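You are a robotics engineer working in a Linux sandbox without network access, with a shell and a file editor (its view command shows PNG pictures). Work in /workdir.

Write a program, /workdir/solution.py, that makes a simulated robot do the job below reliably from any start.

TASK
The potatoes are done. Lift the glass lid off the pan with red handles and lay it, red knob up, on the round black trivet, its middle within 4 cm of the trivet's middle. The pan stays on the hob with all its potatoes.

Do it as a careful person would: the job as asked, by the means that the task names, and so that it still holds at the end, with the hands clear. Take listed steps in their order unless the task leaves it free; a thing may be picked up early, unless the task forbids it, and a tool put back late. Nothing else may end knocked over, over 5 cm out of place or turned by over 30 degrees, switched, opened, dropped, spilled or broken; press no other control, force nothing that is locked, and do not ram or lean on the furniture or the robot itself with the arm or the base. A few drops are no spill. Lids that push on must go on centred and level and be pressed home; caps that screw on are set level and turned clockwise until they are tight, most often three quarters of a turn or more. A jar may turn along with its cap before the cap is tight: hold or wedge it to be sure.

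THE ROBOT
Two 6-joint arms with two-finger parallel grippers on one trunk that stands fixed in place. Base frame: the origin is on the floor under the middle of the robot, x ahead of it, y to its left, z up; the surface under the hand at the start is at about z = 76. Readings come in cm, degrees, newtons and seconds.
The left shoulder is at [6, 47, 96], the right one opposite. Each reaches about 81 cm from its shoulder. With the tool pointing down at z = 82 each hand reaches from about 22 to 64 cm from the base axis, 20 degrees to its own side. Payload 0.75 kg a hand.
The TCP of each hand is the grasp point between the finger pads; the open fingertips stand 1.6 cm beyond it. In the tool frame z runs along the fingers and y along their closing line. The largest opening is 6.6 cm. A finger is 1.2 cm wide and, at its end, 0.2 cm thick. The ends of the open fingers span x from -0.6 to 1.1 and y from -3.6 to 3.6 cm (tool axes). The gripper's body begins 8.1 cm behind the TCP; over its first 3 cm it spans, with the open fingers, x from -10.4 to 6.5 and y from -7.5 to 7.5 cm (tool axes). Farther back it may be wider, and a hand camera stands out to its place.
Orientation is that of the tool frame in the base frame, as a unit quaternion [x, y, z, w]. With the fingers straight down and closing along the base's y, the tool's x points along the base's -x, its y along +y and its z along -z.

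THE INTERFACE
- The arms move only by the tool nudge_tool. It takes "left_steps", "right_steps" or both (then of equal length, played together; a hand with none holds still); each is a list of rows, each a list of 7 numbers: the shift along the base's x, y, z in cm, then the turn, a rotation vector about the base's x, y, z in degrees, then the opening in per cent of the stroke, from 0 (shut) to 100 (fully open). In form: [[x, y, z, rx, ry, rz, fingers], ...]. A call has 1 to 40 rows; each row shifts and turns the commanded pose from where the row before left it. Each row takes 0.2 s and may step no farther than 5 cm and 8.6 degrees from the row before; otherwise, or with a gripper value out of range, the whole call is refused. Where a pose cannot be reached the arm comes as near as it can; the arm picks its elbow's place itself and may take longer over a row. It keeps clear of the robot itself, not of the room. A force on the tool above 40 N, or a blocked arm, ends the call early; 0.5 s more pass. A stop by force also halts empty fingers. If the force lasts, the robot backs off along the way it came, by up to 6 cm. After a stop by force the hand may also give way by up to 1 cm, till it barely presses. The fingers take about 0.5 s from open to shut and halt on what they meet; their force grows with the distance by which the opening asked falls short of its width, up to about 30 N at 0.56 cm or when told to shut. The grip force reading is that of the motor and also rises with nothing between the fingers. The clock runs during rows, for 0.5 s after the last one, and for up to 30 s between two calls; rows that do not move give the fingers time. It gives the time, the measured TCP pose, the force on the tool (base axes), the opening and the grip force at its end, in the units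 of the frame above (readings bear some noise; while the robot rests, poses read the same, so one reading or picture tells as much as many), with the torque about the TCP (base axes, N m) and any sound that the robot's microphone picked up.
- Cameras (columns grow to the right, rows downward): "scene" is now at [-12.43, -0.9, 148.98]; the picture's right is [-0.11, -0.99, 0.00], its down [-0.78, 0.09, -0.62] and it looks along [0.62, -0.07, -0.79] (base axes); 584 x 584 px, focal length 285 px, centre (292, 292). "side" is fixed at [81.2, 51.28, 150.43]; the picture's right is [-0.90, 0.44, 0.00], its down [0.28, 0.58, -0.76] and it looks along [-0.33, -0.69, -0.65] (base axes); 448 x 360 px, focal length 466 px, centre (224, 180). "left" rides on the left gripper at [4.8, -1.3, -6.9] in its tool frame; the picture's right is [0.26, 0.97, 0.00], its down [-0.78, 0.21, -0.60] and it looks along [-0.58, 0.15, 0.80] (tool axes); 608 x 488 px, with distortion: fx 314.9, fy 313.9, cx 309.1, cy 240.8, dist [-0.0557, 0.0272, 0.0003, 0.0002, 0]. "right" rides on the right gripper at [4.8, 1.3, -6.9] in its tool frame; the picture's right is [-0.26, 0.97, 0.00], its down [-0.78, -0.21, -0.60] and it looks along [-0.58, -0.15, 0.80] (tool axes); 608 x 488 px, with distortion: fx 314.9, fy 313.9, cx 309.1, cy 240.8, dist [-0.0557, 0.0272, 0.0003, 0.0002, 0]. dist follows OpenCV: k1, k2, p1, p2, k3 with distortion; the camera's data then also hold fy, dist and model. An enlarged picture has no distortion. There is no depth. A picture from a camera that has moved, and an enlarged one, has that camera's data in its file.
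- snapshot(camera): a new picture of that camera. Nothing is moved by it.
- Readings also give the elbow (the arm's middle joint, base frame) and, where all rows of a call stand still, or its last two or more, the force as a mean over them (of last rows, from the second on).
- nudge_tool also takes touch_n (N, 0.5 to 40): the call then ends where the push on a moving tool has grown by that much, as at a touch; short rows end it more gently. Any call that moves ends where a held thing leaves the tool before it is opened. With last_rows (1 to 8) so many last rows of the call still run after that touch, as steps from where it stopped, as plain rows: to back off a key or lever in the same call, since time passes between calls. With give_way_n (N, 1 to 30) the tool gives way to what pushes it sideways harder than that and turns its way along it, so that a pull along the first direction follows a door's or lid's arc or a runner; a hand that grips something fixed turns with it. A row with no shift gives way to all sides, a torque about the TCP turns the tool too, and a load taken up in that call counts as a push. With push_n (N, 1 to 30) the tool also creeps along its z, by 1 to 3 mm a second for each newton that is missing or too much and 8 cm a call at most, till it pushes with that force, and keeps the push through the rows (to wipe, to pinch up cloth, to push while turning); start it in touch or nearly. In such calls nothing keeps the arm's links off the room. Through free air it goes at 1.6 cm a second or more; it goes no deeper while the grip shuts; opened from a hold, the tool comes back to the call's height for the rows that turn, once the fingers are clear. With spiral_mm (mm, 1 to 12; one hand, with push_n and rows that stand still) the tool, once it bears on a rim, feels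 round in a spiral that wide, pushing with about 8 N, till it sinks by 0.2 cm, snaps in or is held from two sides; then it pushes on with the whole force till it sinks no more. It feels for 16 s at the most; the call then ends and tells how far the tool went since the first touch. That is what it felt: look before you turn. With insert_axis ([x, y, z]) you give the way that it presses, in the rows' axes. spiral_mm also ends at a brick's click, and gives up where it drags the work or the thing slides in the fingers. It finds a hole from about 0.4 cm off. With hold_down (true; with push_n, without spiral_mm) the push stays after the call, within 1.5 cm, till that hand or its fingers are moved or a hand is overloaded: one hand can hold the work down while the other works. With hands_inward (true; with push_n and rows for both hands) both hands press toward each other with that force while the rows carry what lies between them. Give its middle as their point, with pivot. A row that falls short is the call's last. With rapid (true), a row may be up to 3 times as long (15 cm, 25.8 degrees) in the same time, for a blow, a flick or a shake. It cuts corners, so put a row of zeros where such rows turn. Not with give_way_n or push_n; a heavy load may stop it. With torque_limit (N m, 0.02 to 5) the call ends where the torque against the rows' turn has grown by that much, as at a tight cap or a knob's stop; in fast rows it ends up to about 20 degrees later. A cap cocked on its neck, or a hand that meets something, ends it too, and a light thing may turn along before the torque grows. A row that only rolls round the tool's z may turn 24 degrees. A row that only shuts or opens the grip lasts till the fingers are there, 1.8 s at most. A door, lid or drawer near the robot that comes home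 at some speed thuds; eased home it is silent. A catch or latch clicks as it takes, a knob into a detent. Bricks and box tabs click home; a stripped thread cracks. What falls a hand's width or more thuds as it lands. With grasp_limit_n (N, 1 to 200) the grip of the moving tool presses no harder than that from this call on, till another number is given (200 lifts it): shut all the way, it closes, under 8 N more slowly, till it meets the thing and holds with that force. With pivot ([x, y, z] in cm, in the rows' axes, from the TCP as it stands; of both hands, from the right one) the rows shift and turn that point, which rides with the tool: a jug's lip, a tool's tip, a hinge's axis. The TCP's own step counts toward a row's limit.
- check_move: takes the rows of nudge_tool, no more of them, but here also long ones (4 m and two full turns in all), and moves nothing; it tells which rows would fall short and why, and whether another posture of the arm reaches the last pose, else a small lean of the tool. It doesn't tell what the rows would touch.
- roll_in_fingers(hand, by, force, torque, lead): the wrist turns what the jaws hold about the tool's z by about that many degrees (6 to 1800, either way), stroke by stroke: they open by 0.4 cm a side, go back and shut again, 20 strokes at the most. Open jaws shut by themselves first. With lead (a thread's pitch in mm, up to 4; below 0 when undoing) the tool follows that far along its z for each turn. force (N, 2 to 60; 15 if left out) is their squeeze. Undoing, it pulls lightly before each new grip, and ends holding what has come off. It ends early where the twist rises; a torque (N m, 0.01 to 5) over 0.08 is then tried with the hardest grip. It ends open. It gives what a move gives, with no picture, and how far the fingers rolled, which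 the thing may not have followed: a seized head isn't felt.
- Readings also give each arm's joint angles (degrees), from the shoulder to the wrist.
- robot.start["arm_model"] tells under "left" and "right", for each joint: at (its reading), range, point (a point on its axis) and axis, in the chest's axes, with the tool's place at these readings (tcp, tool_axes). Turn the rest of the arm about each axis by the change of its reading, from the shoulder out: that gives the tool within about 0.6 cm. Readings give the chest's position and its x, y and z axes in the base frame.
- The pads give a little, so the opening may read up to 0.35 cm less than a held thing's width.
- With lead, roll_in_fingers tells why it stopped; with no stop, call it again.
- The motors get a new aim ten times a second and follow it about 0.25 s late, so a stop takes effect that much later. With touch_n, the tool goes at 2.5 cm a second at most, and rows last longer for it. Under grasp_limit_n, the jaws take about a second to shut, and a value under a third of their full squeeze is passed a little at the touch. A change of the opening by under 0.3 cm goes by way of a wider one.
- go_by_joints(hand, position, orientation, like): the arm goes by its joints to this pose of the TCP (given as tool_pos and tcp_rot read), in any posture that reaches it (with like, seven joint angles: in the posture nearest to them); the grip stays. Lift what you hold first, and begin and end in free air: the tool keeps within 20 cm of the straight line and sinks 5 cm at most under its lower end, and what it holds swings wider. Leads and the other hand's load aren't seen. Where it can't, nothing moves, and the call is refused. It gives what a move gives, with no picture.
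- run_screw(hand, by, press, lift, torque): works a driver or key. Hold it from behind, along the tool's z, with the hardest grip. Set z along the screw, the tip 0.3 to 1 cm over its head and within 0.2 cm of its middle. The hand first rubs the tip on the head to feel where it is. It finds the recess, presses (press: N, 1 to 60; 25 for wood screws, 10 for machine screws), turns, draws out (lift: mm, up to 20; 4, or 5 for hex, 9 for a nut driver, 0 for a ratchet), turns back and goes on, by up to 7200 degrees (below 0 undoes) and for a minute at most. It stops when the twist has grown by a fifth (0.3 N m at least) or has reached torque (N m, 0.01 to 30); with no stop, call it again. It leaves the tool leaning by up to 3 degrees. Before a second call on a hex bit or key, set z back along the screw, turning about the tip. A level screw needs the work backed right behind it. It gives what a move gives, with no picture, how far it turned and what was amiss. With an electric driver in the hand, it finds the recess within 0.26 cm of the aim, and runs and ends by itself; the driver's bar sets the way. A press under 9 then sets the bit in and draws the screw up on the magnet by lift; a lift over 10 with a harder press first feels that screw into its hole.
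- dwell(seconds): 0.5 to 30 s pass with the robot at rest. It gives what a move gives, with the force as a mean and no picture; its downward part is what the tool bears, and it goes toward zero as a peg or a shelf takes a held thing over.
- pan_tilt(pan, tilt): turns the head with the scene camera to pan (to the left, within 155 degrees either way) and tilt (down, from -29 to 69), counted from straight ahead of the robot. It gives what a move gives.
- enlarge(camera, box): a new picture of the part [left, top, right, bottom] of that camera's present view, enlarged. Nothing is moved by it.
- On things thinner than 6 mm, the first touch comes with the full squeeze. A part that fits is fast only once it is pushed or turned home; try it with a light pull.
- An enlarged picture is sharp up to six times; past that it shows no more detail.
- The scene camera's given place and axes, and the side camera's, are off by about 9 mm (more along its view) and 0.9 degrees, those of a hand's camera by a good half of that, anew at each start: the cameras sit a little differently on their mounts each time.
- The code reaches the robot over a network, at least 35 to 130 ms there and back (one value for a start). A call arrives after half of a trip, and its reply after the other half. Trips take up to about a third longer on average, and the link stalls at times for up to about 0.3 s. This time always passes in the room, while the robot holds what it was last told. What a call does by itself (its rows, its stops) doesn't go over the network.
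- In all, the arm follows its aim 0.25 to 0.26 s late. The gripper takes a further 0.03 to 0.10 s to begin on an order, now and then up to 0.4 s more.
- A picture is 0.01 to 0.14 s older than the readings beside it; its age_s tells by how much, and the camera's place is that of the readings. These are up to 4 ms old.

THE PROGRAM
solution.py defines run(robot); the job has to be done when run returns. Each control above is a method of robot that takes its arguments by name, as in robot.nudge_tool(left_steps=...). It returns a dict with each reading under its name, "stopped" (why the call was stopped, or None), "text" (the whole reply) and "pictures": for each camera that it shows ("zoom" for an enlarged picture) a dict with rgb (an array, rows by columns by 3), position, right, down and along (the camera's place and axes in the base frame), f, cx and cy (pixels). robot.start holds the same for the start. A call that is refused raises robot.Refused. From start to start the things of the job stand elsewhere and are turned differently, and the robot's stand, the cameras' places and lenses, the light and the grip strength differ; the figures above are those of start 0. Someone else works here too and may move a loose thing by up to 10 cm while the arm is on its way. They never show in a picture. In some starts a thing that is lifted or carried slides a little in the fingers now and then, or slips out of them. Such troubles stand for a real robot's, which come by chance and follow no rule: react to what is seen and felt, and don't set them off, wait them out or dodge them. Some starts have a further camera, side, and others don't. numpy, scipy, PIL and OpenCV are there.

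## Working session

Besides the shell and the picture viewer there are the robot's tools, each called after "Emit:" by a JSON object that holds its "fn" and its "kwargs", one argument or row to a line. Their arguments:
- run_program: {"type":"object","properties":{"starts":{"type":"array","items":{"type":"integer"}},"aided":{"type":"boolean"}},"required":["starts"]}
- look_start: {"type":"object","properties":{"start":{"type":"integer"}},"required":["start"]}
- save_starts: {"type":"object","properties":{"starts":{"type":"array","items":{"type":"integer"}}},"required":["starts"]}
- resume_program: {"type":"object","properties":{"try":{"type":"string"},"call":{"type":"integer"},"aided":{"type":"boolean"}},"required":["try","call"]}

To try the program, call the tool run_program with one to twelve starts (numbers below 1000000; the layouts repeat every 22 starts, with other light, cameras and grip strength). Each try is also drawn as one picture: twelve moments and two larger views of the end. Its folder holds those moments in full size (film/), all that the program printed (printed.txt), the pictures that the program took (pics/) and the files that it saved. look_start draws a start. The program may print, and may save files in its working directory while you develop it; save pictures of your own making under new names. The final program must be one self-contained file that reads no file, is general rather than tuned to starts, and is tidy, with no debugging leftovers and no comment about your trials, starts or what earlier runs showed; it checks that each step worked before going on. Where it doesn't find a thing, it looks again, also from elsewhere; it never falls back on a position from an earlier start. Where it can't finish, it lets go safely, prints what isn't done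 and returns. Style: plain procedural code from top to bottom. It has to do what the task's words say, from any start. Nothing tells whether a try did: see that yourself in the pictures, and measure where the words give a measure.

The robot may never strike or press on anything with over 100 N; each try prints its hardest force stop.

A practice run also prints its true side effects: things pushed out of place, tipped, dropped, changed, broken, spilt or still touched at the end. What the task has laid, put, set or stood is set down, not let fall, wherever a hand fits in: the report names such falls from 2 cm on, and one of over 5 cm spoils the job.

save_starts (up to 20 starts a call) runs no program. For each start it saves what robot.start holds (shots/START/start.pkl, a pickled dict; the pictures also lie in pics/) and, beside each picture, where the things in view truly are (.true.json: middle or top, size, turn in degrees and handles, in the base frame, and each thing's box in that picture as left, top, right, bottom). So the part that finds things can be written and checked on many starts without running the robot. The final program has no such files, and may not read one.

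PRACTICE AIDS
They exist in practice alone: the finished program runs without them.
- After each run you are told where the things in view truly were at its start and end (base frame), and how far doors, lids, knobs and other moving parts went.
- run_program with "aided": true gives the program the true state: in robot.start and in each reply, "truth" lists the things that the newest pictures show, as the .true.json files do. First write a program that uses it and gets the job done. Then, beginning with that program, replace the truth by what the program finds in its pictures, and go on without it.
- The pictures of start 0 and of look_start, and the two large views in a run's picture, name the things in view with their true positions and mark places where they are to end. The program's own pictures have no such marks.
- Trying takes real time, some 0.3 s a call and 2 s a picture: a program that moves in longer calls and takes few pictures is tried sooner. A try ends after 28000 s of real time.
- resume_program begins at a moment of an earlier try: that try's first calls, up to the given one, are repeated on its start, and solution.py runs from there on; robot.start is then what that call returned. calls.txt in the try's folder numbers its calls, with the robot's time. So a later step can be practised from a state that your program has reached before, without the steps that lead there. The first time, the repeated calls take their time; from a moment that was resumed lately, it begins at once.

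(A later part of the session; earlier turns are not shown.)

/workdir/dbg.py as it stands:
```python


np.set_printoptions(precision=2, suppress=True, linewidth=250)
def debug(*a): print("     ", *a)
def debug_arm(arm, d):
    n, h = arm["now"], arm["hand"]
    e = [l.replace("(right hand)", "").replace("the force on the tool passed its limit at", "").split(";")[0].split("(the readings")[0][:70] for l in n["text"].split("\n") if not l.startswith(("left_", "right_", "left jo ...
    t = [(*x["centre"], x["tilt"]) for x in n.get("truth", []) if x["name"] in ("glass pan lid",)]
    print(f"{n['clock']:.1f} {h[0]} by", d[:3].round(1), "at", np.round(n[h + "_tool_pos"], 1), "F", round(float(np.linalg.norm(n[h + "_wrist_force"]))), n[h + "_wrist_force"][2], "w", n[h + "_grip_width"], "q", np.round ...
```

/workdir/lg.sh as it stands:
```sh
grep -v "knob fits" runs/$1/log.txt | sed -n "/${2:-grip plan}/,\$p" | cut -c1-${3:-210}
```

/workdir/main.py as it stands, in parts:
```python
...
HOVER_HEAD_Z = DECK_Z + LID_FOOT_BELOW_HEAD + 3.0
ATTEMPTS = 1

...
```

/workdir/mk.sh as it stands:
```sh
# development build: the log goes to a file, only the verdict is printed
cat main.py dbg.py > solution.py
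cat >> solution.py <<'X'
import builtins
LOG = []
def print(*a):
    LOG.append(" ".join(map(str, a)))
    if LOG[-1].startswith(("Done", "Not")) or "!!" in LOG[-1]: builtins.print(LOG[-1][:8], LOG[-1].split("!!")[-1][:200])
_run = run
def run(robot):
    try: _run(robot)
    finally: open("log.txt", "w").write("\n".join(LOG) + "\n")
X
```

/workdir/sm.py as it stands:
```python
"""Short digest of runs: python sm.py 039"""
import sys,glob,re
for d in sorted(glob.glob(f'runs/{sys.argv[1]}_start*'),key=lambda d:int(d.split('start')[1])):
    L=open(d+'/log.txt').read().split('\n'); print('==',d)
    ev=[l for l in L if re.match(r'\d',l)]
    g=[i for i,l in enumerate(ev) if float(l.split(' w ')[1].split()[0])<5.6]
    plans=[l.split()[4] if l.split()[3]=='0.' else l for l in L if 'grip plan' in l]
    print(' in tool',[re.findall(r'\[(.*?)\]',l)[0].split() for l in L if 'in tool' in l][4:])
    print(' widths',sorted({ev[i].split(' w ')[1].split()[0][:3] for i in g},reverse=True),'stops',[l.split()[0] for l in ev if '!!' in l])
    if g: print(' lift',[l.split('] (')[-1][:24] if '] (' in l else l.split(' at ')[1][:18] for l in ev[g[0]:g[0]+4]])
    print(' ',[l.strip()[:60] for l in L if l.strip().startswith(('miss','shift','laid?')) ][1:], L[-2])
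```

```bash
cd /workdir && python sm.py 040; sh lg.sh 040_start1 "w [34]\." 170 | head -70
```

```text
== runs/040_start1
 in tool [['-0.28', '-0.4', '-0.76'], ['-0.24', '-0.03', '-0.77'], ['-0.43', '0.02', '-0.85'], ['-0.24', '-0.03', '-0.82']]
 widths ['4.6', '4.5'] stops ['45.1', '49.5']
 lift ['69.7, -4.6, 93.0, 0)  ', '69.9, -4.5, 93.4, 1)  ', '70.0, -4.2, 95.5, 2)  ', '69.9, -4.3, 95.9, 2)  ']
  ['shift [ 0.72 -0.15 -0.  ]', 'miss 1.02 gain -0.03', 'laid? [29.45  5.18 84.55] [ 1.05 -0.23  5.4 ] [0.02 0.   1. '] Done: the lid lies on the trivet.
== runs/040_start6
 in tool [['-0.34', '0.34', '-1.21'], ['-0.33', '-0.03', '-1.28'], ['-0.06', '-0.07', '-1.59'], ['-0.', '-0.07', '-1.72'], ['-0.14', '-0.06', '-1.74']]
 widths ['4.4', '4.2'] stops ['38.9']
 lift ['69.9, -4.7, 93.0, 0)  ', '69.9, -4.6, 93.4, 1)  ', '70.1, -4.6, 98.7, 4)  ', '66.3, -0.7, 94.4, 2) !! ']
  ['shift [ 1.12  2.29 -0.  ]', 'shift [-0.41 -0.19 -0.  ]', 'miss 0.23 gain 0.23', 'laid? [32.6  -7.04 83.49] [0.08 0.18 5.4 ] [ 0.03 -0.01  1. '] Done: the lid lies on the trivet.
== runs/040_start9
 in tool [['-0.3', '0.46', '-1.15'], ['-0.27', '-0.08', '-1.24'], ['-0.14', '-0.18', '-3.52'], ['-0.11', '-0.2', '-3.58'], ['-0.13', '-0.18', '-3.58']]
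 widths ['4.4', '4.0', '3.7', '3.6', '3.1'] stops []
 lift ['69.8, -4.7, 93.0, 0)  ', '69.9, -4.6, 93.4, 1)  ', '70.1, -4.5, 98.5, 3)  ', '35.4, -3.5, 98.6, 1)  ']
  ['shift [ 1.68  0.38 -0.  ]', 'shift [ 0.01 -0.1  -0.  ]', 'miss 1.85 gain 1.85', 'laid? [30.04 12.39 82.6 ] [0.66 0.2  5.4 ] [0.03 0.01 1.  ]'] Done: the lid lies on the trivet.
== runs/040_start20
 in tool [['-0.3', '-0.24', '-2.45'], ['0.02', '-0.07', '-2.74'], ['0.03', '-0.07', '-3.42'], ['-0.01', '-0.12', '-3.34'], ['-0.', '-0.09', '-3.37'], ['-0.04', '-0.13', '-3.38']]
 widths ['4.0', '3.7', '3.4', '3.2'] stops []
 lift ['69.7, -9.5, 93.0, 0)  ', '69.8, -9.5, 93.3, 1)  ', '70.2, -9.3, 95.7, 2)  ', '69.8, -9.3, 96.7, 5)  ']
  ['shift [-0.46  1.88 -0.  ]', 'shift [-0.49 -0.42 -0.  ]', 'miss 3.36 gain 1.41', 'miss 1.53 gain -0.27', 'laid? [ 31.41 -21.21  84.42] [1.7 0.7 5.4] [0.   0.01 1.  ]'] Done: the lid lies on the trivet.
34.0 r by [0. 0. 0.] at [71.  -4.2 94.7] F 20 2.2 w 4.68 q [33 62 35  8 13 -9] (69.7, -4.6, 93.0, 0)  
34.8 r by [0. 0. 0.] at [71.1 -4.1 95.1] F 5 -4.9 w 4.68 q [ 33  62  35   9  12 -10] (69.9, -4.5, 93.4, 1)  
38.0 r by [0.1 0.  4. ] at [71.4 -3.9 97.2] F 12 -11.4 w 4.68 q [33 63 28  5 18 -4] (70.0, -4.2, 95.5, 2)  
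      posture [33.  15.9 17.   1.8 19.   2. ] off [-0.   1.6  1.4  0.1  0.8  0.1] [2.5 2. ]
40.0 r by [-0.1 -0.1  1.8] at [71.4 -3.9 97.6] F 16 -15.3 w 4.68 q [33 64 24  5 22 -3] (69.9, -4.3, 95.9, 2)  
      posture [32.9 14.9 13.7  1.9 20.   2. ] off [ 0.   2.6  1.2 -0.1 -0.2  0.2] [2.5 2. ]
41.8 r by [-0.2 -0.1  1.4] at [71.3 -3.9 97.3] F 25 -19.4 w 4.68 q [33 65 23  4 24 -3] (69.8, -4.4, 95.7, 3)  
      posture [33.  14.4 12.3  1.8 21.2  2. ] off [-0.   3.2 -0.2  0.1 -1.4  0.2] [2.5 2. ]
43.4 r by [-0.2 -0.1  1.1] at [71.4 -3.9 97.7] F 35 -20.0 w 4.68 q [33 67 18  4 27 -2] (69.7, -4.4, 96.1, 3)  
      posture [32.9 12.6  7.8  2.  21.6  2. ] off [ 0.   4.9  2.2 -0.1 -1.8  0.1] [2.5 2. ]
      in tool [-0.24 -0.03 -0.77] [-0.93  0.01 -0.36]
      spot offset [1.95 0.   0.  ] room 1.2600673521759056
45.1 r by [-38.4   1.9  -2.2] at [70.8 -3.2 97.8] F 5 -0.4 w 4.68 q [33 66 19  8 27 -7] (69.2, -3.9, 95.6, 3) !! ['stopped in row 3 :  40 N ']
      posture [33.1 13.5  9.3  4.  21.9  1.9] off [  7.9   4.    0.7 116.   -2.1  -1.9] [2.5 2. ]
46.0 r by [0. 0. 0.] at [71.  -3.2 98.3] F 17 -4.9 w 4.68 q [33 66 19  8 26 -7] (69.4, -3.8, 96.3, 2)  
49.5 r by [-37.8   1.4  -1.1] at [54.5  7.  94. ] F 14 -3.1 w 4.62 q [ 36  71  16  62  59 -70] (54.7, 6.3, 93.6, 4) !! ['stopped in row 15 :  40 N ']
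      posture [36.1  8.5  6.4 54.3 22.4  2.1] off [ 4.8  5.   3.  65.7 -2.2 -2.1] [2.5 1. ]
50.3 r by [0. 0. 0.] at [54.5  7.2 94.6] F 12 -3.1 w 4.62 q [ 36  71  16  63  58 -73] (54.5, 6.2, 92.6, 7)  
54.3 r by [-21.   -8.6  -0.2] at [33.9 -1.4 96. ] F 14 -1.5 w 4.58 q [ 41  70  16  70 119 -96] (34.1, -1.0, 93.5, 8)  
      posture [ 40.7   8.7   4.5 119.5  19.7  -0. ] off [ 0.2 -0.1  1.8  0.5  0.4  0. ] [2.5 1. ]
62.9 r by [-8.9 -6.  30.5] at [ 26.9  -5.7 123.9] F 10 -6.6 w 4.58 q [ 41  41  16  84 118 -63] (27.1, -5.5, 122.0, 8)  
64.5 r by [-8.9 -6.  30.5] at [ 25.7  -6.6 126.4] F 10 -7.8 w 4.6 q [ 41  39  15  84 117 -60] (26.1, -6.3, 124.6, 9)  
      posture [ 40.8  40.7   5.4 110.   19.9  -1.3] off [ 0.1 -1.7  0.4  1.   0.3  1.3] [3.8 2. ]
71.7 r by [  5.2   4.5 -13.6] at [ 30.2  -2.8 113.5] F 6 2.9 w 4.6 q [ 41  43  36  74 114 -85] (30.5, -2.4, 111.5, 8)  
      posture [ 40.8  36.4  24.8 111.1  19.1   0.7] off [ 0.1  0.1  0.2 -0.1  1.1 -0.7] [0.9 0. ]
77.7 r by [ -1.1  -1.6 -19.5] at [29.  -4.6 94.2] F 5 0.8 w 4.6 q [  41   46   68   62  104 -121] (29.4, -4.1, 91.8, 8)  
      posture [ 40.8  33.3  56.6 115.2  18.9   0.6] off [ 0.2  0.2  0.4 -0.2  1.2 -0.6] [0.9 0. ]
80.3 r by [ 1.9 10.8 -1.4] at [30.7  5.9 92.4] F 3 0.5 w 4.6 q [  46   46   70   76   74 -114] (31.3, 5.9, 90.2, 9)  
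      posture [46.3 32.9 59.3 81.6 19.3 -0.3] off [ 0.2  0.  -0.2 -0.6  0.8  0.3] [0.9 0. ]
      in tool [-0.43  0.02 -0.85] [-0.93  0.15 -0.33]
      ring 9.0 [29.28  5.56] 0.6 0.79
      ring 12.55 [30.51  5.71] 0.35 0.49
      rim [30.51  5.71 87.44] reckoned [-0.6   0.33  0.  ] 0.49 trivet [29.28  5.56 77.4 ] True
      spot offset [1.95 0.   0.  ] room 1.2836792072161636
      shift [ 0.72 -0.15 -0.  ]
82.8 r by [ 0.7 -0.3 -2.1] at [31.2  5.9 90.3] F 4 0.4 w 4.6 q [  46   48   71   77   73 -116] (31.7, 5.8, 88.1, 8)  
      posture [46.  31.  60.  80.7 19.3  0.3] off [-0.2  0.4  0.6 -0.8  0.8 -0.3] [0.9 0. ]
      lower [31.55  5.33 91.  ] off [-0.29  0.1 ] lag 0.16
84.1 r by [ 0.2 -0.  -2.2] at [31.3  5.7 88. ] F 5 -0.4 w 4.6 q [  46   50   73   79   71 -119] (31.8, 5.6, 85.8, 8)  
      posture [45.8 29.2 61.5 79.6 19.2  0.1] off [-0.1  0.4  0.3 -0.8  0.9 -0.1] [0.9 0. ]
      lower [31.7   5.18 88.71] off [-0.13 -0.05] lag 0.07
85.5 r by [ 0.1  0.1 -2.2] at [31.5  5.7 85.9] F 4 -0.3 w 4.6 q [  46   52   74   80   70 -122] (32.0, 5.5, 83.6, 8)  
      posture [45.8 27.3 62.5 78.2 19.2  0.2] off [ 0.   0.1 -0.2 -0.5  0.9 -0.2] [0.9 0. ]
      lower [31.85  5.14 86.59] off [ 0.02 -0.09] lag 0.15
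86.5 r by [ 0.   0.1 -0.7] at [31.5  5.7 85.2] F 7 1.4 w 4.6 q [  46   52   74   81   69 -122] (32.0, 5.5, 82.9, 8)  
      posture [45.8 26.5 62.4 78.2 19.2  0.5] off [ 0.1  0.1 -0.1 -0.9  1.  -0.5] [0.9 0. ]
      lower [31.85  5.12 85.92] off [ 0.02 -0.11] lag 0.18
87.5 r by [-0.   0.1 -0.7] at [31.6  5.8 85. ] F 12 5.1 w 4.6 q [  46   53   74   82   69 -121] (32.0, 5.6, 82.7, 7)  
      posture [45.8 26.2 62.5 77.7 18.7  1.6] off [ 0.2 -0.4 -0.3 -0.7  1.4 -1.6] [0.9 0. ]
      lower [31.93  5.22 85.73] off [ 0.09 -0.01] lag 0.68
88.5 r by [-0.   0.  -0.7] at [31.6  5.9 84.8] F 11 8.2 w 4.6 q [  46   54   74   83   69 -121] (32.0, 5.8, 82.4, 5)  
      posture [45.8 25.7 62.5 77.1 18.1  2.4] off [ 0.2 -0.5 -0.1 -0.5  2.1 -2.4] [0.9 0. ]
      lower [32.01  5.34 85.46] off [0.18 0.11] lag 1.12
89.6 r by [-0.1 -0.1 -0.7] at [31.8  6.  84.7] F 10 8.3 w 4.57 q [  46   54   74   84   69 -121] (32.1, 5.9, 82.3, 5)  
      posture [45.8 25.5 62.6 76.5 17.6  2.9] off [ 0.3 -0.9  0.3 -0.2  2.5 -2.9] [0.9 0. ]
      lower [32.12  5.47 85.37] off [0.29 0.25] lag 1.73
90.6 r by [-0.2 -0.1 -0.7] at [31.7  6.  84.4] F 13 10.6 w 4.59 q [  46   54   74   84   68 -121] (32.0, 5.8, 82.0, 4)  
      posture [45.8 25.3 63.2 76.  17.2  3.7] off [ 0.3 -1.1  0.6 -0.   2.9 -3.7] [0.9 0. ]
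      lower [32.11  5.44 85.1 ] off [0.28 0.21] lag 2.16
91.6 r by [-0.2 -0.1 -0.7] at [31.8  6.  84.2] F 16 12.4 w 4.56 q [  46   54   75   86   68 -122] (32.0, 5.8, 81.7, 2)  
      posture [45.8 25.2 63.9 75.1 16.9  3.9] off [ 0.4 -1.5  0.5  0.5  3.2 -3.9] [0.9 0. ]
      lower [32.15  5.42 84.81] off [0.31 0.19] lag 2.57
92.6 r by [-0.2 -0.1 -0.7] at [31.   5.8 82.7] F 9 8.2 w 4.6 q [  46   55   76   86   68 -125] (31.1, 5.6, 80.1, 1)  
      posture [46.3 24.3 64.9 75.2 17.5  3.3] off [-0.  -1.   0.1  0.   2.6 -3.3] [0.9 0. ]
      lower [31.38  5.25 83.36] off [-0.46  0.02] lag 1.82
93.6 r by [ 0.3 -0.  -0.7] at [31.   5.9 82.5] F 26 17.5 w 4.62 q [  46   55   76   86   68 -125] (31.0, 5.6, 79.9, 1)  
      posture [46.3 24.  65.1 74.9 17.2  3.6] off [-0.3 -1.8 -0.5  0.   2.9 -3.6] [0.9 0. ]
      lower [31.34  5.29 83.16] off [-0.5   0.06] lag 2.32
      in tool [-0.24 -0.03 -0.82] [-0.94  0.05 -0.35]
      ring 9.0 [29.4   5.72] 0.6 0.62
```

```bash
cd /workdir && sed -i 's/^ATTEMPTS = 1/ATTEMPTS = 4/' main.py && sh mk.sh && python -c "import ast;ast.parse(open('solution.py').read())"
```

```text
(no output)
```

Emit:
{"fn": "run_program", "kwargs": {
  "starts": [0,35,26,34,36,24,29,30],
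  "aided": true
}}

```text
start 0: the program ran to its end; ended at 87 s after 50 calls; force stops 0; side effects: none; picture: runs/041_start0/film.png
truly, at the start (base frame, cm): glass pan lid middle [69.7, -9.7, 93.0], turned -90.0 degrees; trivet middle [29.5, -0.1, 76.9], turned -97.0 degrees; hob power key middle [51.3, -19.3, 82.2], slid to -0.0 (shut 0.0, open 0.2); more heat key middle [51.4, -11.0, 82.2], slid to -0.0 (shut 0.0, open 0.2); less heat key middle [51.5, 0.0, 82.2], slid to -0.0 (shut 0.0, open 0.2); induction hob middle [65.0, -9.9, 79.1], turned -90.0 degrees; two-handled pan middle [69.7, -9.7, 86.2], turned -107.0 degrees; teaspoon middle [65.5, -39.0, 76.7], turned -6.0 degrees; clear water bottle middle [77.2, -32.2, 88.1], turned -90.0 degrees
truly, at the end (base frame, cm): glass pan lid middle [31.7, -0.5, 79.9], turned 11.0 degrees; trivet middle [29.5, -0.1, 76.9], turned -97.0 degrees; skimmer middle [51.5, -56.0, 76.9], turned 88.0 degrees; serving plate middle [60.0, 52.3, 77.2], turned -90.0 degrees
truly, parts that move: hob power key slides from 0 (shut) to 2 (open) mm: -0 at the start, -0 to -0 on the way, -0 at the end; more heat key slides from 0 (shut) to 2 (open) mm: -0 at the start, -0 to -0 on the way, -0 at the end; less heat key slides from 0 (shut) to 2 (open) mm: -0 at the start, -0 to -0 on the way, -0 at the end
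Done: th Done: the lid lies on the trivet.

start 35: the program ran to its end; ended at 76 s after 51 calls; force stops 0; side effects: none; picture: runs/041_start35/film.png
truly, at the start (base frame, cm): glass pan lid middle [59.7, 46.0, 93.0], turned -45.0 degrees; trivet middle [40.5, 6.4, 76.9], turned 6.0 degrees; dial middle [31.0, 85.2, 80.8], turned to 0.0 degrees (shut 0.0, open 355.0); kitchen timer middle [31.0, 85.2, 77.7], turned -33.0 degrees; onion middle [39.0, 95.3, 79.9], turned -5.0 degrees; serving plate middle [9.0, 82.9, 77.2], turned -45.0 degrees; garlic bulb middle [46.8, 92.5, 78.6], turned -35.0 degrees; potato bowl middle [23.1, 106.3, 79.5], turned -45.0 degrees; spare potato middle [20.5, 106.4, 78.1], turned 15.0 degrees; spare potato middle [24.4, 107.5, 78.2], turned -45.0 degrees
truly, at the end (base frame, cm): glass pan lid middle [40.8, 6.0, 79.7], turned -84.0 degrees; trivet middle [40.5, 6.4, 76.9], turned 6.0 degrees; less heat key middle [39.9, 39.9, 82.2], slid to -0.0 (shut 0.0, open 0.2); baby potato middle [55.3, 47.1, 84.2], turned 25.0 degrees; baby potato middle [57.8, 50.3, 84.0], turned -9.0 degrees; two-handled pan middle [59.9, 46.0, 86.2], turned -62.0 degrees; baby potato middle [57.9, 42.3, 83.9], turned -45.0 degrees; baby potato middle [61.7, 50.2, 84.1], turned -10.0 degrees; dial middle [31.0, 85.2, 80.8], turned to 0.0 degrees (shut 0.0, open 355.0); induction hob middle [56.5, 42.5, 79.1], turned -45.0 degrees; kitchen timer middle [31.0, 85.2, 77.7], turned -33.0 degrees; baby potato middle [64.8, 46.9, 84.0], turned 5.0 degrees; baby potato middle [63.5, 40.2, 84.0], turned -69.0 degrees; baby potato middle [65.0, 43.0, 83.9], turned -29.0 degrees
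truly, parts that move: dial turns from 0 (shut) to 355 (open) degrees: 0 at the start, 0 to 0 on the way, 0 at the end; less heat key slides from 0 (shut) to 2 (open) mm: -0 at the start, -0 to -0 on the way, -0 at the end; hob power key slides from 0 (shut) to 2 (open) mm: -0 at the start, -0 to -0 on the way, -0 at the end; right table drawer slides from 0 (shut) to 320 (open) mm: 0 at the start, 0 to 0 on the way, 0 at the end; more heat key slides from 0 (shut) to 2 (open) mm: -0 at the start, -0 to -0 on the way, -0 at the end
Done: th Done: the lid lies on the trivet.

start 26: the program ran to its end; ended at 100 s after 52 calls; force stops 0; side effects: none; picture: runs/041_start26/film.png
truly, at the start (base frame, cm): glass pan lid middle [74.7, -9.7, 93.0], turned -90.0 degrees; trivet middle [32.5, -10.6, 76.9], turned -3.0 degrees; less heat key middle [56.5, 0.0, 82.2], slid to -0.0 (shut 0.0, open 0.2); hob power key middle [56.3, -19.3, 82.2], slid to -0.0 (shut 0.0, open 0.2); more heat key middle [56.4, -11.0, 82.2], slid to -0.0 (shut 0.0, open 0.2); skimmer middle [56.5, -56.0, 76.9], turned 88.0 degrees; teaspoon middle [70.5, -39.0, 76.7], turned -6.0 degrees; right table drawer middle [44.9, -60.0, 66.1], slid to 0.0 (shut 0.0, open 32.0); induction hob middle [70.0, -9.9, 79.1], turned -90.0 degrees; clear water bottle middle [82.2, -32.2, 88.1], turned -90.0 degrees; sauce bowl middle [76.0, -52.5, 79.4], turned -90.0 degrees; two-handled pan middle [74.8, -9.7, 86.2], turned -107.0 degrees
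truly, at the end (base frame, cm): glass pan lid middle [32.8, -10.6, 79.7], turned 20.0 degrees; trivet middle [32.5, -10.6, 76.9], turned -2.0 degrees; skimmer middle [56.5, -56.0, 76.9], turned 88.0 degrees; right table drawer middle [44.9, -60.0, 66.1], slid to 0.0 (shut 0.0, open 32.0); serving plate middle [65.0, 59.1, 77.2], turned -90.0 degrees
truly, parts that move: less heat key slides from 0 (shut) to 2 (open) mm: -0 at the start, -0 to -0 on the way, -0 at the end; hob power key slides from 0 (shut) to 2 (open) mm: -0 at the start, -0 to -0 on the way, -0 at the end; more heat key slides from 0 (shut) to 2 (open) mm: -0 at the start, -0 to -0 on the way, -0 at the end; right table drawer slides from 0 (shut) to 320 (open) mm: 0 at the start, 0 to 0 on the way, 0 at the end; left table drawer slides from 0 (shut) to 320 (open) mm: 0 at the start, 0 to 0 on the way, 0 at the end
Done: th Done: the lid lies on the trivet.

start 34: the program ran to its end; ended at 129 s after 72 calls; force stops 2, the hardest at 40 N; side effects: none; picture: runs/041_start34/film.png
truly, at the start (base frame, cm): glass pan lid middle [74.7, -14.7, 93.0], turned -90.0 degrees; trivet middle [39.4, -20.6, 76.9], turned -74.0 degrees; less heat key middle [56.5, -5.0, 82.2], slid to -0.0 (shut 0.0, open 0.2); hob power key middle [56.3, -24.3, 82.2], slid to -0.0 (shut 0.0, open 0.2); more heat key middle [56.4, -16.0, 82.2], slid to -0.0 (shut 0.0, open 0.2)
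truly, at the end (base frame, cm): glass pan lid middle [39.8, -20.5, 79.7], turned 20.0 degrees; trivet middle [39.4, -20.6, 76.9], turned -74.0 degrees; skimmer middle [56.5, -61.0, 76.9], turned 88.0 degrees; right table drawer middle [44.9, -65.0, 66.1], slid to 0.0 (shut 0.0, open 32.0)
truly, parts that move: less heat key slides from 0 (shut) to 2 (open) mm: -0 at the start, -0 to -0 on the way, -0 at the end; hob power key slides from 0 (shut) to 2 (open) mm: -0 at the start, -0 to -0 on the way, -0 at the end; more heat key slides from 0 (shut) to 2 (open) mm: -0 at the start, -0 to -0 on the way, -0 at the end; right table drawer slides from 0 (shut) to 320 (open) mm: 0 at the start, 0 to 0 on the way, 0 at the end; dial turns from 0 (shut) to 355 (open) degrees: 0 at the start, 0 to 0 on the way, 0 at the end
57.4 r b  ['stopped in row 6 :  40 N ']
116.0 r   ['stopped in row 1 :  40 N ']
Done: th Done: the lid lies on the trivet.

start 36: the program ran to its end; ended at 99 s after 63 calls; force stops 0; side effects: none; picture: runs/041_start36/film.png
truly, at the start (base frame, cm): glass pan lid middle [69.7, -14.7, 93.0], turned -90.0 degrees; trivet middle [28.2, -29.0, 76.9], turned -108.0 degrees; hob power key middle [51.3, -24.3, 82.2], slid to -0.0 (shut 0.0, open 0.2); less heat key middle [51.5, -5.0, 82.2], slid to -0.0 (shut 0.0, open 0.2); more heat key middle [51.4, -16.0, 82.2], slid to -0.0 (shut 0.0, open 0.2); skimmer middle [51.5, -61.0, 76.9], turned 88.0 degrees; teaspoon middle [65.5, -44.0, 76.7], turned -6.0 degrees
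truly, at the end (base frame, cm): glass pan lid middle [30.9, -28.5, 80.5], turned 2.0 degrees; trivet middle [28.3, -29.0, 76.9], turned -108.0 degrees; skimmer middle [51.5, -61.0, 76.9], turned 88.0 degrees; serving plate middle [60.0, 45.5, 77.2], turned -90.0 degrees
truly, parts that move: hob power key slides from 0 (shut) to 2 (open) mm: -0 at the start, -0 to -0 on the way, -0 at the end; less heat key slides from 0 (shut) to 2 (open) mm: -0 at the start, -0 to -0 on the way, -0 at the end; more heat key slides from 0 (shut) to 2 (open) mm: -0 at the start, -0 to -0 on the way, -0 at the end
Done: th Done: the lid lies on the trivet.

start 24: the program ran to its end; ended at 97 s after 54 calls; force stops 1, the hardest at 40 N; side effects: none; picture: runs/041_start24/film.png
truly, at the start (base frame, cm): glass pan lid middle [69.7, -4.7, 93.0], turned -90.0 degrees; trivet middle [31.7, -16.7, 76.9], turned -48.0 degrees; more heat key middle [51.4, -6.0, 82.2], slid to -0.0 (shut 0.0, open 0.2); less heat key middle [51.5, 5.0, 82.2], slid to -0.0 (shut 0.0, open 0.2); hob power key middle [51.3, -14.3, 82.2], slid to -0.0 (shut 0.0, open 0.2); skimmer middle [51.5, -51.0, 76.9], turned 88.0 degrees; induction hob middle [65.0, -4.9, 79.1], turned -90.0 degrees; teaspoon middle [65.5, -34.0, 76.7], turned -6.0 degrees; two-handled pan middle [69.8, -4.7, 86.2], turned -107.0 degrees; sauce bowl middle [71.0, -47.5, 79.4], turned -90.0 degrees
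truly, at the end (base frame, cm): glass pan lid middle [31.9, -16.8, 79.7], turned 8.0 degrees; trivet middle [31.7, -16.7, 76.9], turned -48.0 degrees; skimmer middle [51.5, -51.0, 76.9], turned 88.0 degrees; serving plate middle [60.0, 54.3, 77.2], turned -90.0 degrees; spoon middle [54.0, -82.5, 76.9], turned 86.0 degrees; kitchen scale tare button middle [60.9, -75.0, 77.9], slid to -0.0 (shut 0.0, open 0.2)
truly, parts that move: more heat key slides from 0 (shut) to 2 (open) mm: -0 at the start, -0 to -0 on the way, -0 at the end; less heat key slides from 0 (shut) to 2 (open) mm: -0 at the start, -0 to -0 on the way, -0 at the end; hob power key slides from 0 (shut) to 2 (open) mm: -0 at the start, -0 to -0 on the way, -0 at the end; dial turns from 0 (shut) to 355 (open) degrees: 0 at the start, 0 to 0 on the way, 0 at the end; kitchen scale tare button slides from 0 (shut) to 2 (open) mm: -0 at the start, -0 to -0 on the way, -0 at the end
44.8 r b  ['stopped in row 14 :  40 N ']
Done: th Done: the lid lies on the trivet.

start 29: the program ran to its end; ended at 94 s after 51 calls; force stops 0; side effects: none; picture: runs/041_start29/film.png
truly, at the start (base frame, cm): glass pan lid middle [69.7, -4.7, 93.0], turned -90.0 degrees; trivet middle [30.7, -2.8, 76.9], turned -3.0 degrees; hob power key middle [51.3, -14.3, 82.2], slid to -0.0 (shut 0.0, open 0.2); less heat key middle [51.5, 5.0, 82.2], slid to -0.0 (shut 0.0, open 0.2); more heat key middle [51.4, -6.0, 82.2], slid to -0.0 (shut 0.0, open 0.2); induction hob middle [65.0, -4.9, 79.1], turned -90.0 degrees; two-handled pan middle [69.7, -4.7, 86.2], turned -107.0 degrees; teaspoon middle [65.5, -34.0, 76.7], turned -6.0 degrees; skimmer middle [51.5, -51.0, 76.9], turned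 88.0 degrees; clear water bottle middle [77.2, -27.2, 88.1], turned -90.0 degrees
truly, at the end (base frame, cm): glass pan lid middle [32.1, -3.0, 79.8], turned 14.0 degrees; trivet middle [30.7, -2.8, 76.9], turned -3.0 degrees; skimmer middle [51.5, -51.0, 76.9], turned 88.0 degrees; serving plate middle [56.0, 67.5, 77.2], turned -90.0 degrees; spoon middle [54.0, -82.5, 76.9], turned 86.0 degrees
truly, parts that move: hob power key slides from 0 (shut) to 2 (open) mm: -0 at the start, -0 to -0 on the way, -0 at the end; less heat key slides from 0 (shut) to 2 (open) mm: -0 at the start, -0 to -0 on the way, -0 at the end; more heat key slides from 0 (shut) to 2 (open) mm: -0 at the start, -0 to -0 on the way, -0 at the end
Done: th Done: the lid lies on the trivet.

start 30: the program ran to its end; ended at 87 s after 48 calls; force stops 0; side effects: none; picture: runs/041_start30/film.png
truly, at the start (base frame, cm): glass pan lid middle [69.7, -9.7, 93.0], turned -90.0 degrees; trivet middle [34.1, -15.5, 76.9], turned 161.0 degrees; less heat key middle [51.5, 0.0, 82.2], slid to -0.0 (shut 0.0, open 0.2); more heat key middle [51.4, -11.0, 82.2], slid to -0.0 (shut 0.0, open 0.2); hob power key middle [51.3, -19.3, 82.2], slid to -0.0 (shut 0.0, open 0.2); skimmer middle [51.5, -56.0, 76.9], turned 88.0 degrees; induction hob middle [65.0, -9.9, 79.1], turned -90.0 degrees; teaspoon middle [65.5, -39.0, 76.7], turned -6.0 degrees; two-handled pan middle [69.7, -9.7, 86.2], turned -107.0 degrees; clear water bottle middle [77.2, -32.2, 88.1], turned -90.0 degrees; sauce bowl middle [71.0, -52.5, 79.4], turned -90.0 degrees
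truly, at the end (base frame, cm): glass pan lid middle [33.8, -15.1, 79.7], turned 15.0 degrees; trivet middle [34.1, -15.5, 76.9], turned 161.0 degrees; skimmer middle [51.5, -56.0, 76.9], turned 88.0 degrees; serving plate middle [60.0, 58.0, 77.2], turned -90.0 degrees
truly, parts that move: less heat key slides from 0 (shut) to 2 (open) mm: -0 at the start, -0 to -0 on the way, -0 at the end; more heat key slides from 0 (shut) to 2 (open) mm: -0 at the start, -0 to -0 on the way, -0 at the end; hob power key slides from 0 (shut) to 2 (open) mm: -0 at the start, -0 to -0 on the way, -0 at the end
Done: th Done: the lid lies on the trivet.
```

```bash
cd /workdir && python sm.py 041; sh lg.sh 041_start34 "w [34]\." 170 | grep -v "ring \|lower \[" | head -120
```

```text
== runs/041_start0
 in tool [['-0.24', '0.11', '-2.6'], ['-0.05', '-0.07', '-2.73'], ['-0.04', '0.04', '-3.19'], ['0.03', '0.03', '-3.24'], ['-0.31', '0.15', '-3.08']]
 widths ['4.0', '3.9', '3.7', '3.4', '3.2', '3.1'] stops []
 lift ['69.8, -9.7, 93.0, 0)  ', '69.8, -9.6, 93.2, 1)  ', '70.3, -9.4, 97.2, 3)  ', '38.5, -5.4, 96.6, 2)  ']
  ['shift [ 1.06  0.7  -0.  ]', 'shift [-0.1  -0.44 -0.  ]', 'miss 1.74 gain 0.39', 'laid? [30.21 -1.08 83.31] [ 1.83 -0.37  5.4 ] [ 0.02 -0.01  '] Done: the lid lies on the trivet.
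== runs/041_start24
 in tool [['-0.31', '-0.33', '-0.63'], ['-0.24', '-0.01', '-0.58'], ['-0.11', '0.06', '-2.04'], ['-0.08', '0.04', '-2.04'], ['-0.17', '0.04', '-2.05']]
 widths ['4.6', '4.5', '4.4', '4.3', '4.0'] stops ['44.8']
 lift ['69.7, -4.5, 93.0, 0)  ', '69.8, -4.4, 93.3, 1)  ', '70.0, -4.0, 96.4, 3)  ', '70.0, -4.0, 97.0, 2)  ']
  ['shift [-0.92  1.54 -0.  ]', 'shift [ 0.22  0.29 -0.  ]', 'miss 0.09 gain 0.09', 'laid? [ 31.52 -17.55  82.89] [-0.29  0.01  5.4 ] [-0.   -0.0'] Done: the lid lies on the trivet.
== runs/041_start26
 in tool [['-0.5', '0.04', '0.01'], ['-0.45', '-0.07', '-0.02'], ['-0.37', '0.', '-0.11'], ['-0.42', '-0.02', '-0.11']]
 widths ['4.7'] stops []
 lift ['74.9, -9.7, 93.0, 0)  ', '75.0, -9.6, 93.5, 0)  ', '75.1, -9.3, 98.2, 4)  ', '36.9, -4.6, 97.7, 5)  ']
  ['shift [-0.98 -0.18 -0.  ]', 'miss 0.3 gain 0.3', 'laid? [ 31.18 -10.01  84.45] [-0.23  0.01  5.4 ] [ 0.01 -0.0'] Done: the lid lies on the trivet.
== runs/041_start29
 in tool [['-0.49', '0.09', '-1.18'], ['-0.37', '0.03', '-1.27'], ['-0.07', '-0.05', '-1.47'], ['-0.05', '-0.02', '-1.5'], ['-0.19', '-0.07', '-1.95']]
 widths ['4.4', '4.1'] stops []
 lift ['69.8, -4.7, 93.0, 0)  ', '69.9, -4.6, 93.4, 0)  ', '70.1, -4.4, 97.3, 3)  ', '34.4, -2.7, 97.3, 1)  ']
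  ['shift [-1.55  0.18 -0.  ]', 'shift [-0.55 -0.35 -0.  ]', 'miss 0.92 gain 0.92', 'laid? [33.31 -2.79 83.45] [ 0.89 -0.16  5.4 ] [ 0.01 -0.    '] Done: the lid lies on the trivet.
== runs/041_start30
 in tool [['-0.31', '-0.07', '-2.52'], ['-0.01', '0.08', '-2.71'], ['-0.05', '0.06', '-2.69'], ['-0.14', '0.05', '-2.69']]
 widths ['3.9', '3.8', '3.7'] stops []
 lift ['69.7, -9.6, 93.0, 0)  ', '69.8, -9.5, 93.4, 1)  ', '70.1, -9.2, 97.0, 3)  ', '38.1, -5.4, 96.8, 2)  ']
  ['shift [-0.52 -0.51 -0.  ]', 'miss 0.72 gain 0.72', 'laid? [ 33.98 -14.47  83.56] [-0.84  0.68  5.4 ] [0.01 0.01 '] Done: the lid lies on the trivet.
== runs/041_start34
 in tool [['-0.25', '0.05', '-1.87'], ['-0.18', '0.06', '-1.88'], ['-0.02', '0.02', '-3.24'], ['-0.08', '0.02', '-3.27'], ['-0.14', '0.04', '-3.26'], ['0.05', '0.17', '-3.95'], ['0.01', '0.11', '-3.96'], ['0.', '0.12', '-3.96']]
 widths ['4.5', '4.2', '4.1', '3.4', '3.3', '3.0', '2.9'] stops ['57.4', '116.0']
 lift ['74.8, -14.7, 93.0, 0)  ', '74.9, -14.6, 93.2, 1)  ', '75.1, -14.5, 97.3, 3)  ', '41.6, -7.5, 96.1, 2)  ']
  ['shift [-1.56  1.05 -0.  ]', 'shift [-0.42 -0.22 -0.  ]', 'shift [-0.42 -0.38 -0.  ]', 'shift [-1.23 -0.09 -0.  ]', 'shift [ 0.15  0.23 -0.  ]', 'miss 0.39 gain 0.39', 'laid? [ 40.38 -20.68  83.76] [-0.41  0.47  5.4 ] [-0.    0.0'] Done: the lid lies on the trivet.
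== runs/041_start35
 in tool [['-0.52', '-0.29', '-2.04'], ['-0.45', '0.03', '-2.07'], ['-0.41', '0.06', '-2.09'], ['-0.34', '-0.03', '-2.11'], ['-0.43', '0.05', '-2.1']]
 widths ['4.3', '4.2'] stops []
 lift ['59.9, 46.0, 93.0, 0)  ', '60.1, 46.0, 93.4, 1)  ', '60.4, 45.8, 99.9, 3)  ', '45.1, 6.6, 100.6, 4)  ']
  ['shift [-3.71 -1.73 -0.  ]', 'shift [-0.5   0.61 -0.  ]', 'miss 0.63 gain 0.63', 'laid? [40.97  6.88 84.33] [ 0.2  -0.38  5.4 ] [-0. -0.  1.]'] Done: the lid lies on the trivet.
== runs/041_start36
 in tool [['-0.57', '0.02', '-2.55'], ['-0.54', '0.1', '-2.58'], ['-0.2', '0.12', '-2.74'], ['-0.22', '0.09', '-2.76'], ['0.02', '-0.01', '-2.9'], ['-0.04', '-0.', '-2.98']]
 widths ['4.1', '3.9', '3.7', '3.6'] stops []
 lift ['69.7, -14.6, 93.0, 0)  ', '69.9, -14.5, 93.4, 1)  ', '70.7, -14.1, 97.1, 3)  ', '40.0, -8.8, 97.5, 10)  ']
  ['shift [-2.26 -0.68 -0.  ]', 'shift [-0.1  -0.08 -0.  ]', 'miss 3.37 gain 1.27', 'miss 1.86 gain -0.24', 'laid? [ 30.67 -27.58  85.35] [2.59 0.6  5.4 ] [0.05 0.03 1. '] Done: the lid lies on the trivet.
44.4 r by [0. 0. 0.] at [ 76.6 -14.6  95.1] F 33 0.6 w 4.29 q [24 62 32  7 19 -8] (74.8, -14.7, 93.0, 0)  
45.2 r by [0. 0. 0.] at [ 76.6 -14.5  95.3] F 27 -6.7 w 4.29 q [24 62 32  7 19 -8] (74.9, -14.6, 93.2, 1)  
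48.3 r by [-0.1 -0.   4. ] at [ 76.8 -14.5  99.4] F 29 -9.4 w 4.29 q [24 62 25  6 23 -4] (75.1, -14.5, 97.3, 3)  
      posture [24.1 17.3 14.7  2.5 20.3  1.6] off [ 0.  -0.3  0.2 -0.1  2.4  0.4] [2.5 2. ]
      in tool [-0.18  0.06 -1.88] [-0.9  -0.   -0.43]
      spot offset [0. 0. 0.] room 3.1368648458273487
55.6 r by [-37.    7.7  -2.2] at [40.1 -6.8 98.8] F 13 -7.5 w 4.12 q [  32   62   26   66  118 -100] (41.6, -7.5, 96.1, 2)  
      posture [ 31.8  17.2  14.6 119.4  22.1  -0.7] off [ 0.3 -0.1  0.4  0.6  0.6  0.7] [2.5 2. ]
57.4 r by [-6.5 -2.6 21.5] at [39.9 -6.9 99.7] F 2 -0.8 w 4.12 q [  32   60   26   66  118 -100] (41.5, -7.5, 97.1, 2) !! ['stopped in row 6 :  40 N ']
      posture [ 32.   18.4  14.7 119.3  22.8  -1. ] off [ 0.1 19.6 -0.3 -8.3 -0.1  1. ] [3.8 2. ]
58.2 r by [0. 0. 0.] at [39.8 -6.8 99.9] F 14 -10.1 w 4.12 q [ 32  60  26  66 118 -99] (41.4, -7.5, 97.3, 2)  
64.9 r by [-6.3 -2.6 20.5] at [ 34.7  -8.6 120.2] F 11 -8.2 w 4.12 q [ 32  41  24  77 117 -73] (36.3, -9.3, 117.7, 1)  
      posture [ 32.   38.5  13.1 110.3  22.4  -1.6] off [ 0.  -0.5  1.1  0.7  0.4  1.6] [3.8 2. ]
69.7 r by [ 3.5  2.2 -9.8] at [ 36.9  -7.2 112.7] F 3 -0.7 w 4.12 q [ 32  42  37  71 113 -87] (38.4, -8.1, 110.0, 2)  
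      posture [ 32.   37.   25.9 111.   21.6   0.1] off [ 0.  -0.5 -0.9  0.   1.2 -0.1] [0.9 0. ]
75.7 r by [ -1.4  -1.4 -19.5] at [35.4 -8.8 93.3] F 5 1.4 w 4.12 q [  32   46   68   60  102 -122] (36.7, -9.9, 90.7, 3)  
      posture [ 32.   33.4  56.9 115.1  21.5   0.1] off [-0.  -0.   0.1 -0.1  1.3 -0.1] [0.9 0. ]
78.7 r by [  4.8 -11.1   0.9] at [ 40.  -19.8  92.7] F 26 -11.5 w 3.42 q [  16   38   84   57   99 -130] (41.6, -21.9, 90.5, 2)  
      posture [ 16.2  41.   72.7 117.   21.5  -0.1] off [-0.2 -0.4  0.2 -0.2  1.3  0.1] [3.8 0. ]
      in tool [-0.02  0.02 -3.24] [-0.88  0.01 -0.48]
      rim [ 42.89 -22.34  88.27] reckoned [ 0.86 -0.29  0.  ] 0.59 trivet [ 41.33 -21.3   77.4 ] True
      spot offset [0. 0. 0.] room 3.079529802757831
      shift [-1.56  1.05 -0.  ]
81.6 r by [-1.3  1.2 -1.8] at [ 38.8 -18.8  92.4] F 17 -1.9 w 3.42 q [  19   39   83   55  100 -132] (40.6, -20.7, 90.3, 1)  
      posture [ 18.7  40.6  71.6 118.9  22.6  -1.3] off [ 0.2 -0.5  1.   0.9  0.2  1.3] [0.9 2. ]
      in tool [-0.08  0.02 -3.27] [-0.86  0.   -0.5 ]
      rim [ 41.75 -21.09  88.12] reckoned [ 0.8  -0.21  0.  ] 0.58 trivet [ 41.33 -21.3   77.4 ] True
      spot offset [0. 0. 0.] room 3.077179528954428
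      shift [-0.42 -0.22 -0.  ]
83.7 r by [-0.6 -0.3 -1.8] at [ 38.2 -18.9  90.9] F 4 1.1 w 3.42 q [  19   40   84   55   99 -133] (40.0, -20.9, 88.8, 2)  
      posture [ 18.8  39.4  73.2 119.2  22.    0.1] off [-0.2 -0.2  0.6 -0.5  0.8 -0.1] [0.9 0. ]
85.1 r by [ 0.1 -0.  -2.2] at [ 38.3 -18.9  88.7] F 6 1.5 w 3.41 q [  18   42   86   56   97 -135] (40.0, -20.9, 86.5, 2)  
      posture [ 18.5  37.3  74.3 118.1  21.8   0.1] off [-0.2 -0.1  0.6 -0.5  1.  -0.1] [0.9 0. ]
86.5 r by [ 0.1  0.  -2.2] at [ 38.4 -18.8  87.1] F 8 7.5 w 3.38 q [  18   43   87   57   94 -138] (40.1, -20.9, 85.0, 1)  
      posture [ 18.2  36.   75.6 116.4  21.7  -2. ] off [-0.2 -1.1  0.   0.1  1.1  2. ] [0.9 0. ]
87.8 r by [ 0.1  0.  -2.2] at [ 38.6 -18.7  86.3] F 24 23.5 w 3.38 q [  18   44   87   57   93 -141] (40.3, -20.7, 84.3, 4)  
      posture [ 18.2  35.5  76.1 115.2  22.2  -4.2] off [-0.5 -3.   0.1  0.1  0.6  4.2] [0.9 0. ]
      in tool [-0.14  0.04 -3.26] [-0.88  0.04 -0.47]
91.9 r by [ 0.3  0.3 10.4] at [ 38.7 -18.8  92.3] F 15 -14.4 w 3.38 q [  20   40   80   54  103 -132] (40.7, -20.6, 90.2, 1)  
      posture [ 19.5  38.6  68.2 122.   22.7  -1.4] off [ 0.1 -0.5  1.1  0.8  0.2  1.4] [3.8 2. ]
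      rim [ 41.74 -20.9   88.05] reckoned [ 0.76 -0.23  0.  ] 0.54 trivet [ 41.32 -21.28  77.4 ] True
      spot offset [0. 0. 0.] room 3.08691600519173
      shift [-0.42 -0.38 -0.  ]
93.9 r by [-0.7 -0.4 -3.9] at [ 38.1 -19.1  90.6] F 5 0.3 w 3.38 q [  19   42   82   53  102 -134] (40.0, -21.0, 88.5, 2)  
      posture [ 19.3  37.6  70.6 122.4  21.6   0.1] off [-0.1 -0.   0.3 -0.6  1.2 -0.1] [0.9 0. ]
95.8 r by [ 0.2  0.1 -2.2] at [ 38.2 -19.   88.4] F 7 -0.8 w 3.03 q [  19   44   83   54   99 -136] (40.4, -21.1, 86.5, 5)  
      posture [ 19.   35.5  71.5 121.   21.7  -0.1] off [-0.1 -0.1  0.2 -0.4  1.1  0.1] [0.9 0. ]
97.2 r by [ 0.1  0.  -2.2] at [ 38.4 -18.9  87.4] F 14 13.6 w 3.0 q [  19   44   83   54   98 -138] (40.6, -21.0, 85.6, 3)  
      posture [ 18.9  34.7  72.  119.8  22.   -1.7] off [-0.3 -1.5  0.5 -0.2  0.8  1.7] [0.9 0. ]
      in tool [ 0.05  0.17 -3.95] [-0.6   0.11 -0.8 ]
100.9 r by [0.5 0.3 8.2] at [ 38.7 -18.8  92.1] F 14 -14.3 w 3.0 q [  19   41   80   54  103 -133] (41.0, -20.9, 90.3, 3)  
      posture [ 19.4  38.5  68.3 122.   22.6  -1.7] off [ 0.1 -0.5  0.9  0.8  0.2  1.7] [3.8 2. ]
      rim [ 42.58 -21.21  87.98] reckoned [1.1  0.05 0.  ] 0.57 trivet [ 41.35 -21.3   77.4 ] True
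      spot offset [0. 0. 0.] room 3.061364042793441
      shift [-1.23 -0.09 -0.  ]
102.3 r by [-1.6 -0.2 -0.7] at [ 37.3 -19.   92. ] F 27 -12.0 w 3.0 q [  20   39   83   53  103 -133] (39.6, -21.1, 90.1, 4)  
      posture [ 19.9  39.8  71.6 122.8  21.7  -0.1] off [ 0.2 -0.6 -0.2  0.   1.2  0.1] [3.8 0. ]
      in tool [ 0.01  0.11 -3.96] [-0.64  0.05 -0.77]
      rim [ 41.16 -21.47  87.89] reckoned [ 0.98 -0.11  0.  ] 0.54 trivet [ 41.3  -21.25  77.4 ] True
      spot offset [0. 0. 0.] room 3.102519254242404
      shift [ 0.15  0.23 -0.  ]
105.4 r by [-0.   0.2 -3.4] at [ 37.3 -18.9  90.3] F 5 0.9 w 3.0 q [  20   41   84   53  101 -135] (39.5, -20.9, 88.4, 5)  
      posture [ 20.   38.1  72.3 122.2  21.6   0. ] off [ 0.1 -0.3 -0.2 -0.5  1.3 -0. ] [0.9 0. ]
106.8 r by [ 0.2  0.1 -2.2] at [ 37.4 -18.6  88.1] F 5 1.5 w 3.0 q [  20   43   84   54   99 -136] (39.6, -20.7, 86.3, 4)  
      posture [ 20.   35.8  72.7 121.   21.8  -0.2] off [-0.1 -0.3 -0.  -0.4  1.   0.2] [0.9 0. ]
108.2 r by [ 0.2  0.  -2.2] at [ 37.6 -18.6  86.1] F 5 1.2 w 3.0 q [  20   46   84   54   97 -138] (39.7, -20.8, 84.2, 4)  
      posture [ 19.6  33.8  73.3 119.9  21.9  -0.1] off [-0.1 -0.5 -0.  -0.4  0.9  0.1] [0.9 0. ]
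109.5 r by [ 0.1  0.1 -2.2] at [ 37.6 -18.6  83.8] F 5 0.0 w 3.0 q [  20   48   85   55   94 -140] (39.7, -20.8, 82.0, 4)  
      posture [ 19.5  31.2  73.7 118.8  21.8  -0.3] off [-0.1 -0.4 -0.  -0.4  1.   0.3] [0.9 0. ]
110.5 r by [ 0.   0.  -0.7] at [ 37.6 -18.6  83.1] F 1 0.7 w 3.0 q [  20   49   85   55   94 -141] (39.6, -20.8, 81.2, 5)  
      posture [ 19.4  30.4  73.8 118.6  21.7   0.1] off [-0.2 -0.3 -0.  -0.5  1.1 -0.1] [0.9 0. ]
111.5 r by [ 0.1  0.  -0.7] at [ 37.6 -18.5  82.4] F 3 0.8 w 3.0 q [  19   50   85   55   93 -141] (39.6, -20.8, 80.6, 5)  
      posture [ 19.4  29.6  73.9 118.2  21.6  -0.1] off [-0.2 -0.4 -0.2 -0.5  1.3  0.1] [0.9 0. ]
112.5 r by [ 0.1 -0.  -0.7] at [ 37.7 -18.4  82.3] F 10 8.4 w 3.0 q [  19   50   85   56   93 -142] (39.7, -20.7, 80.4, 4)  
      posture [ 19.3  29.4  73.9 117.7  21.6  -0.6] off [-0.3 -1.1 -0.2 -0.3  1.2  0.6] [0.9 0. ]
113.5 r by [ 0.  -0.  -0.7] at [ 37.9 -18.3  82. ] F 14 13.5 w 2.99 q [  19   50   85   56   92 -142] (39.8, -20.6, 80.2, 3)  
      posture [ 19.3  29.2  73.9 117.   21.8  -1.2] off [-0.4 -1.7 -0.2  0.   1.   1.2] [0.9 0. ]
      in tool [ 0.    0.12 -3.96] [-0.63  0.06 -0.77]
      rim [ 41.62 -21.12  77.4 ] reckoned [ 1.18 -0.19  0.  ] 0.67 trivet [ 41.23 -21.17  77.4 ] True
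      spot offset [0. 0. 0.] room 3.1768693381668633
      miss 0.39 gain 0.39
116.0 r by [0. 0. 0.] at [ 37.9 -18.3  81.9] F 2 1.9 w 4.5 q [  19   50   85   56   92 -142] (39.8, -20.5, 79.7, 1) !! ['stopped in row 1 :  40 N ']
117.5 r by [0. 0. 0.] at [ 37.9 -18.3  81.9] F 2 1.2 w 6.59 q [  19   50   85   56   92 -142] (39.8, -20.5, 79.7, 1)  
118.3 r by [0. 0. 0.] at [ 38.1 -18.3  82. ] F 7 -5.1 w 6.59 q [  19   50   85   56   92 -142] (39.8, -20.5, 79.7, 1)  
121.5 r by [-0.3 -0.2 11.2] at [ 38.5 -18.3  93. ] F 9 -8.6 w 6.59 q [  20   39   81   54  102 -133] (39.8, -20.5, 79.7, 1)  
      posture [ 19.9  40.5  69.8 119.9  23.3  -3.1] off [ 0.1 -1.   1.6  1.  -1.5  2.3] [3.8 2. ]
127.9 r by [ -6.5 -39.7  13. ] at [ 32.2 -57.6 107.3] F 12 -10.6 w 6.59 q [-21 -14 102  -2  92 -73] (39.8, -20.5, 79.7, 1)  
      laid? [ 40.38 -20.68  83.76] [-0.41  0.47  5.4 ] [-0.    0.01  1.  ]
Done: the lid lies on the trivet.
```

```bash
cd /workdir && ls runs/041_start34 runs/041_start34/pics | head -80; grep -n "deck" runs/041_start*/log.txt; cat t4.py | head -30
```

```text
runs/041_start34:
calls.txt
film
film.png
log.txt
pics
printed.txt
solution.py

runs/041_start34/pics:
000_left.json
000_left.png
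000_right.json
000_right.png
000_scene.json
000_scene.png
000_side.json
000_side.png
007_scene.json
007_scene.png
008_zoom.json
008_zoom.png
009_zoom.json
009_zoom.png
010_zoom.json
010_zoom.png
011_zoom.json
011_zoom.png
012_scene.json
012_scene.png
014_right.json
014_right.png
015_right.json
015_right.png
018_right.json
018_right.png
021_right.json
021_right.png
023_right.json
023_right.png
026_right.json
026_right.png
031_right.json
031_right.png
042_right.json
042_right.png
043_zoom.json
043_zoom.png
046_right.json
046_right.png
047_zoom.json
047_zoom.png
053_right.json
053_right.png
055_zoom.json
055_zoom.png
060_right.json
060_right.png
063_zoom.json
063_zoom.png
065_right.json
065_right.png
066_zoom.json
066_zoom.png
077_right.json
077_right.png
078_zoom.json
078_zoom.png
087_scene.json
087_scene.png
088_zoom.json
088_zoom.png
089_zoom.json
089_zoom.png
runs/041_start0/log.txt:7:      deck 16.899999999999984 hob 18.526762037359603
runs/041_start24/log.txt:8:      deck 17.999999999999982 hob 17.923201989404923
runs/041_start26/log.txt:10:      deck 18.09999999999998 hob 21.818462620146644
runs/041_start29/log.txt:7:      deck 19.599999999999977 hob 16.80403538129153
runs/041_start30/log.txt:8:      deck 18.899999999999977 hob 13.179141517163638
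runs/041_start34/log.txt:10:      deck 19.999999999999975 hob 15.68686484582735
runs/041_start35/log.txt:8:      deck 19.199999999999978 hob 21.106753896903427
runs/041_start36/log.txt:9:      deck 18.69999999999998 hob 21.491825507180813
import sys, json, glob
exec(open('main.py').read()); debug=lambda *a: None
np.set_printoptions(precision=2, suppress=True, linewidth=200)
def load(p):
    d=json.load(open(p[:-4]+'.json')); d['rgb']=cv2.imread(p)[...,::-1].copy()
    for k in ('position','right','down','along'): d[k]=np.array(d[k],float)
    return d
if __name__=='__main__':
  for p in ('runs/023_start0/pics/007_zoom.png','runs/023_start0/pics/064_zoom.png'):
    pic=load(p); c=np.array([28.6,-0.67,77.4])
    pts=c+compass(8)[:,None]*np.array([8.5,8.8,9.4,9.8,10.3])[:,None]
    col=colours_at(pic,pts); r,g,b=np.moveaxis(col,-1,0)
    print(np.c_[(r-b)/(r+8),g/(r+1),g])
```

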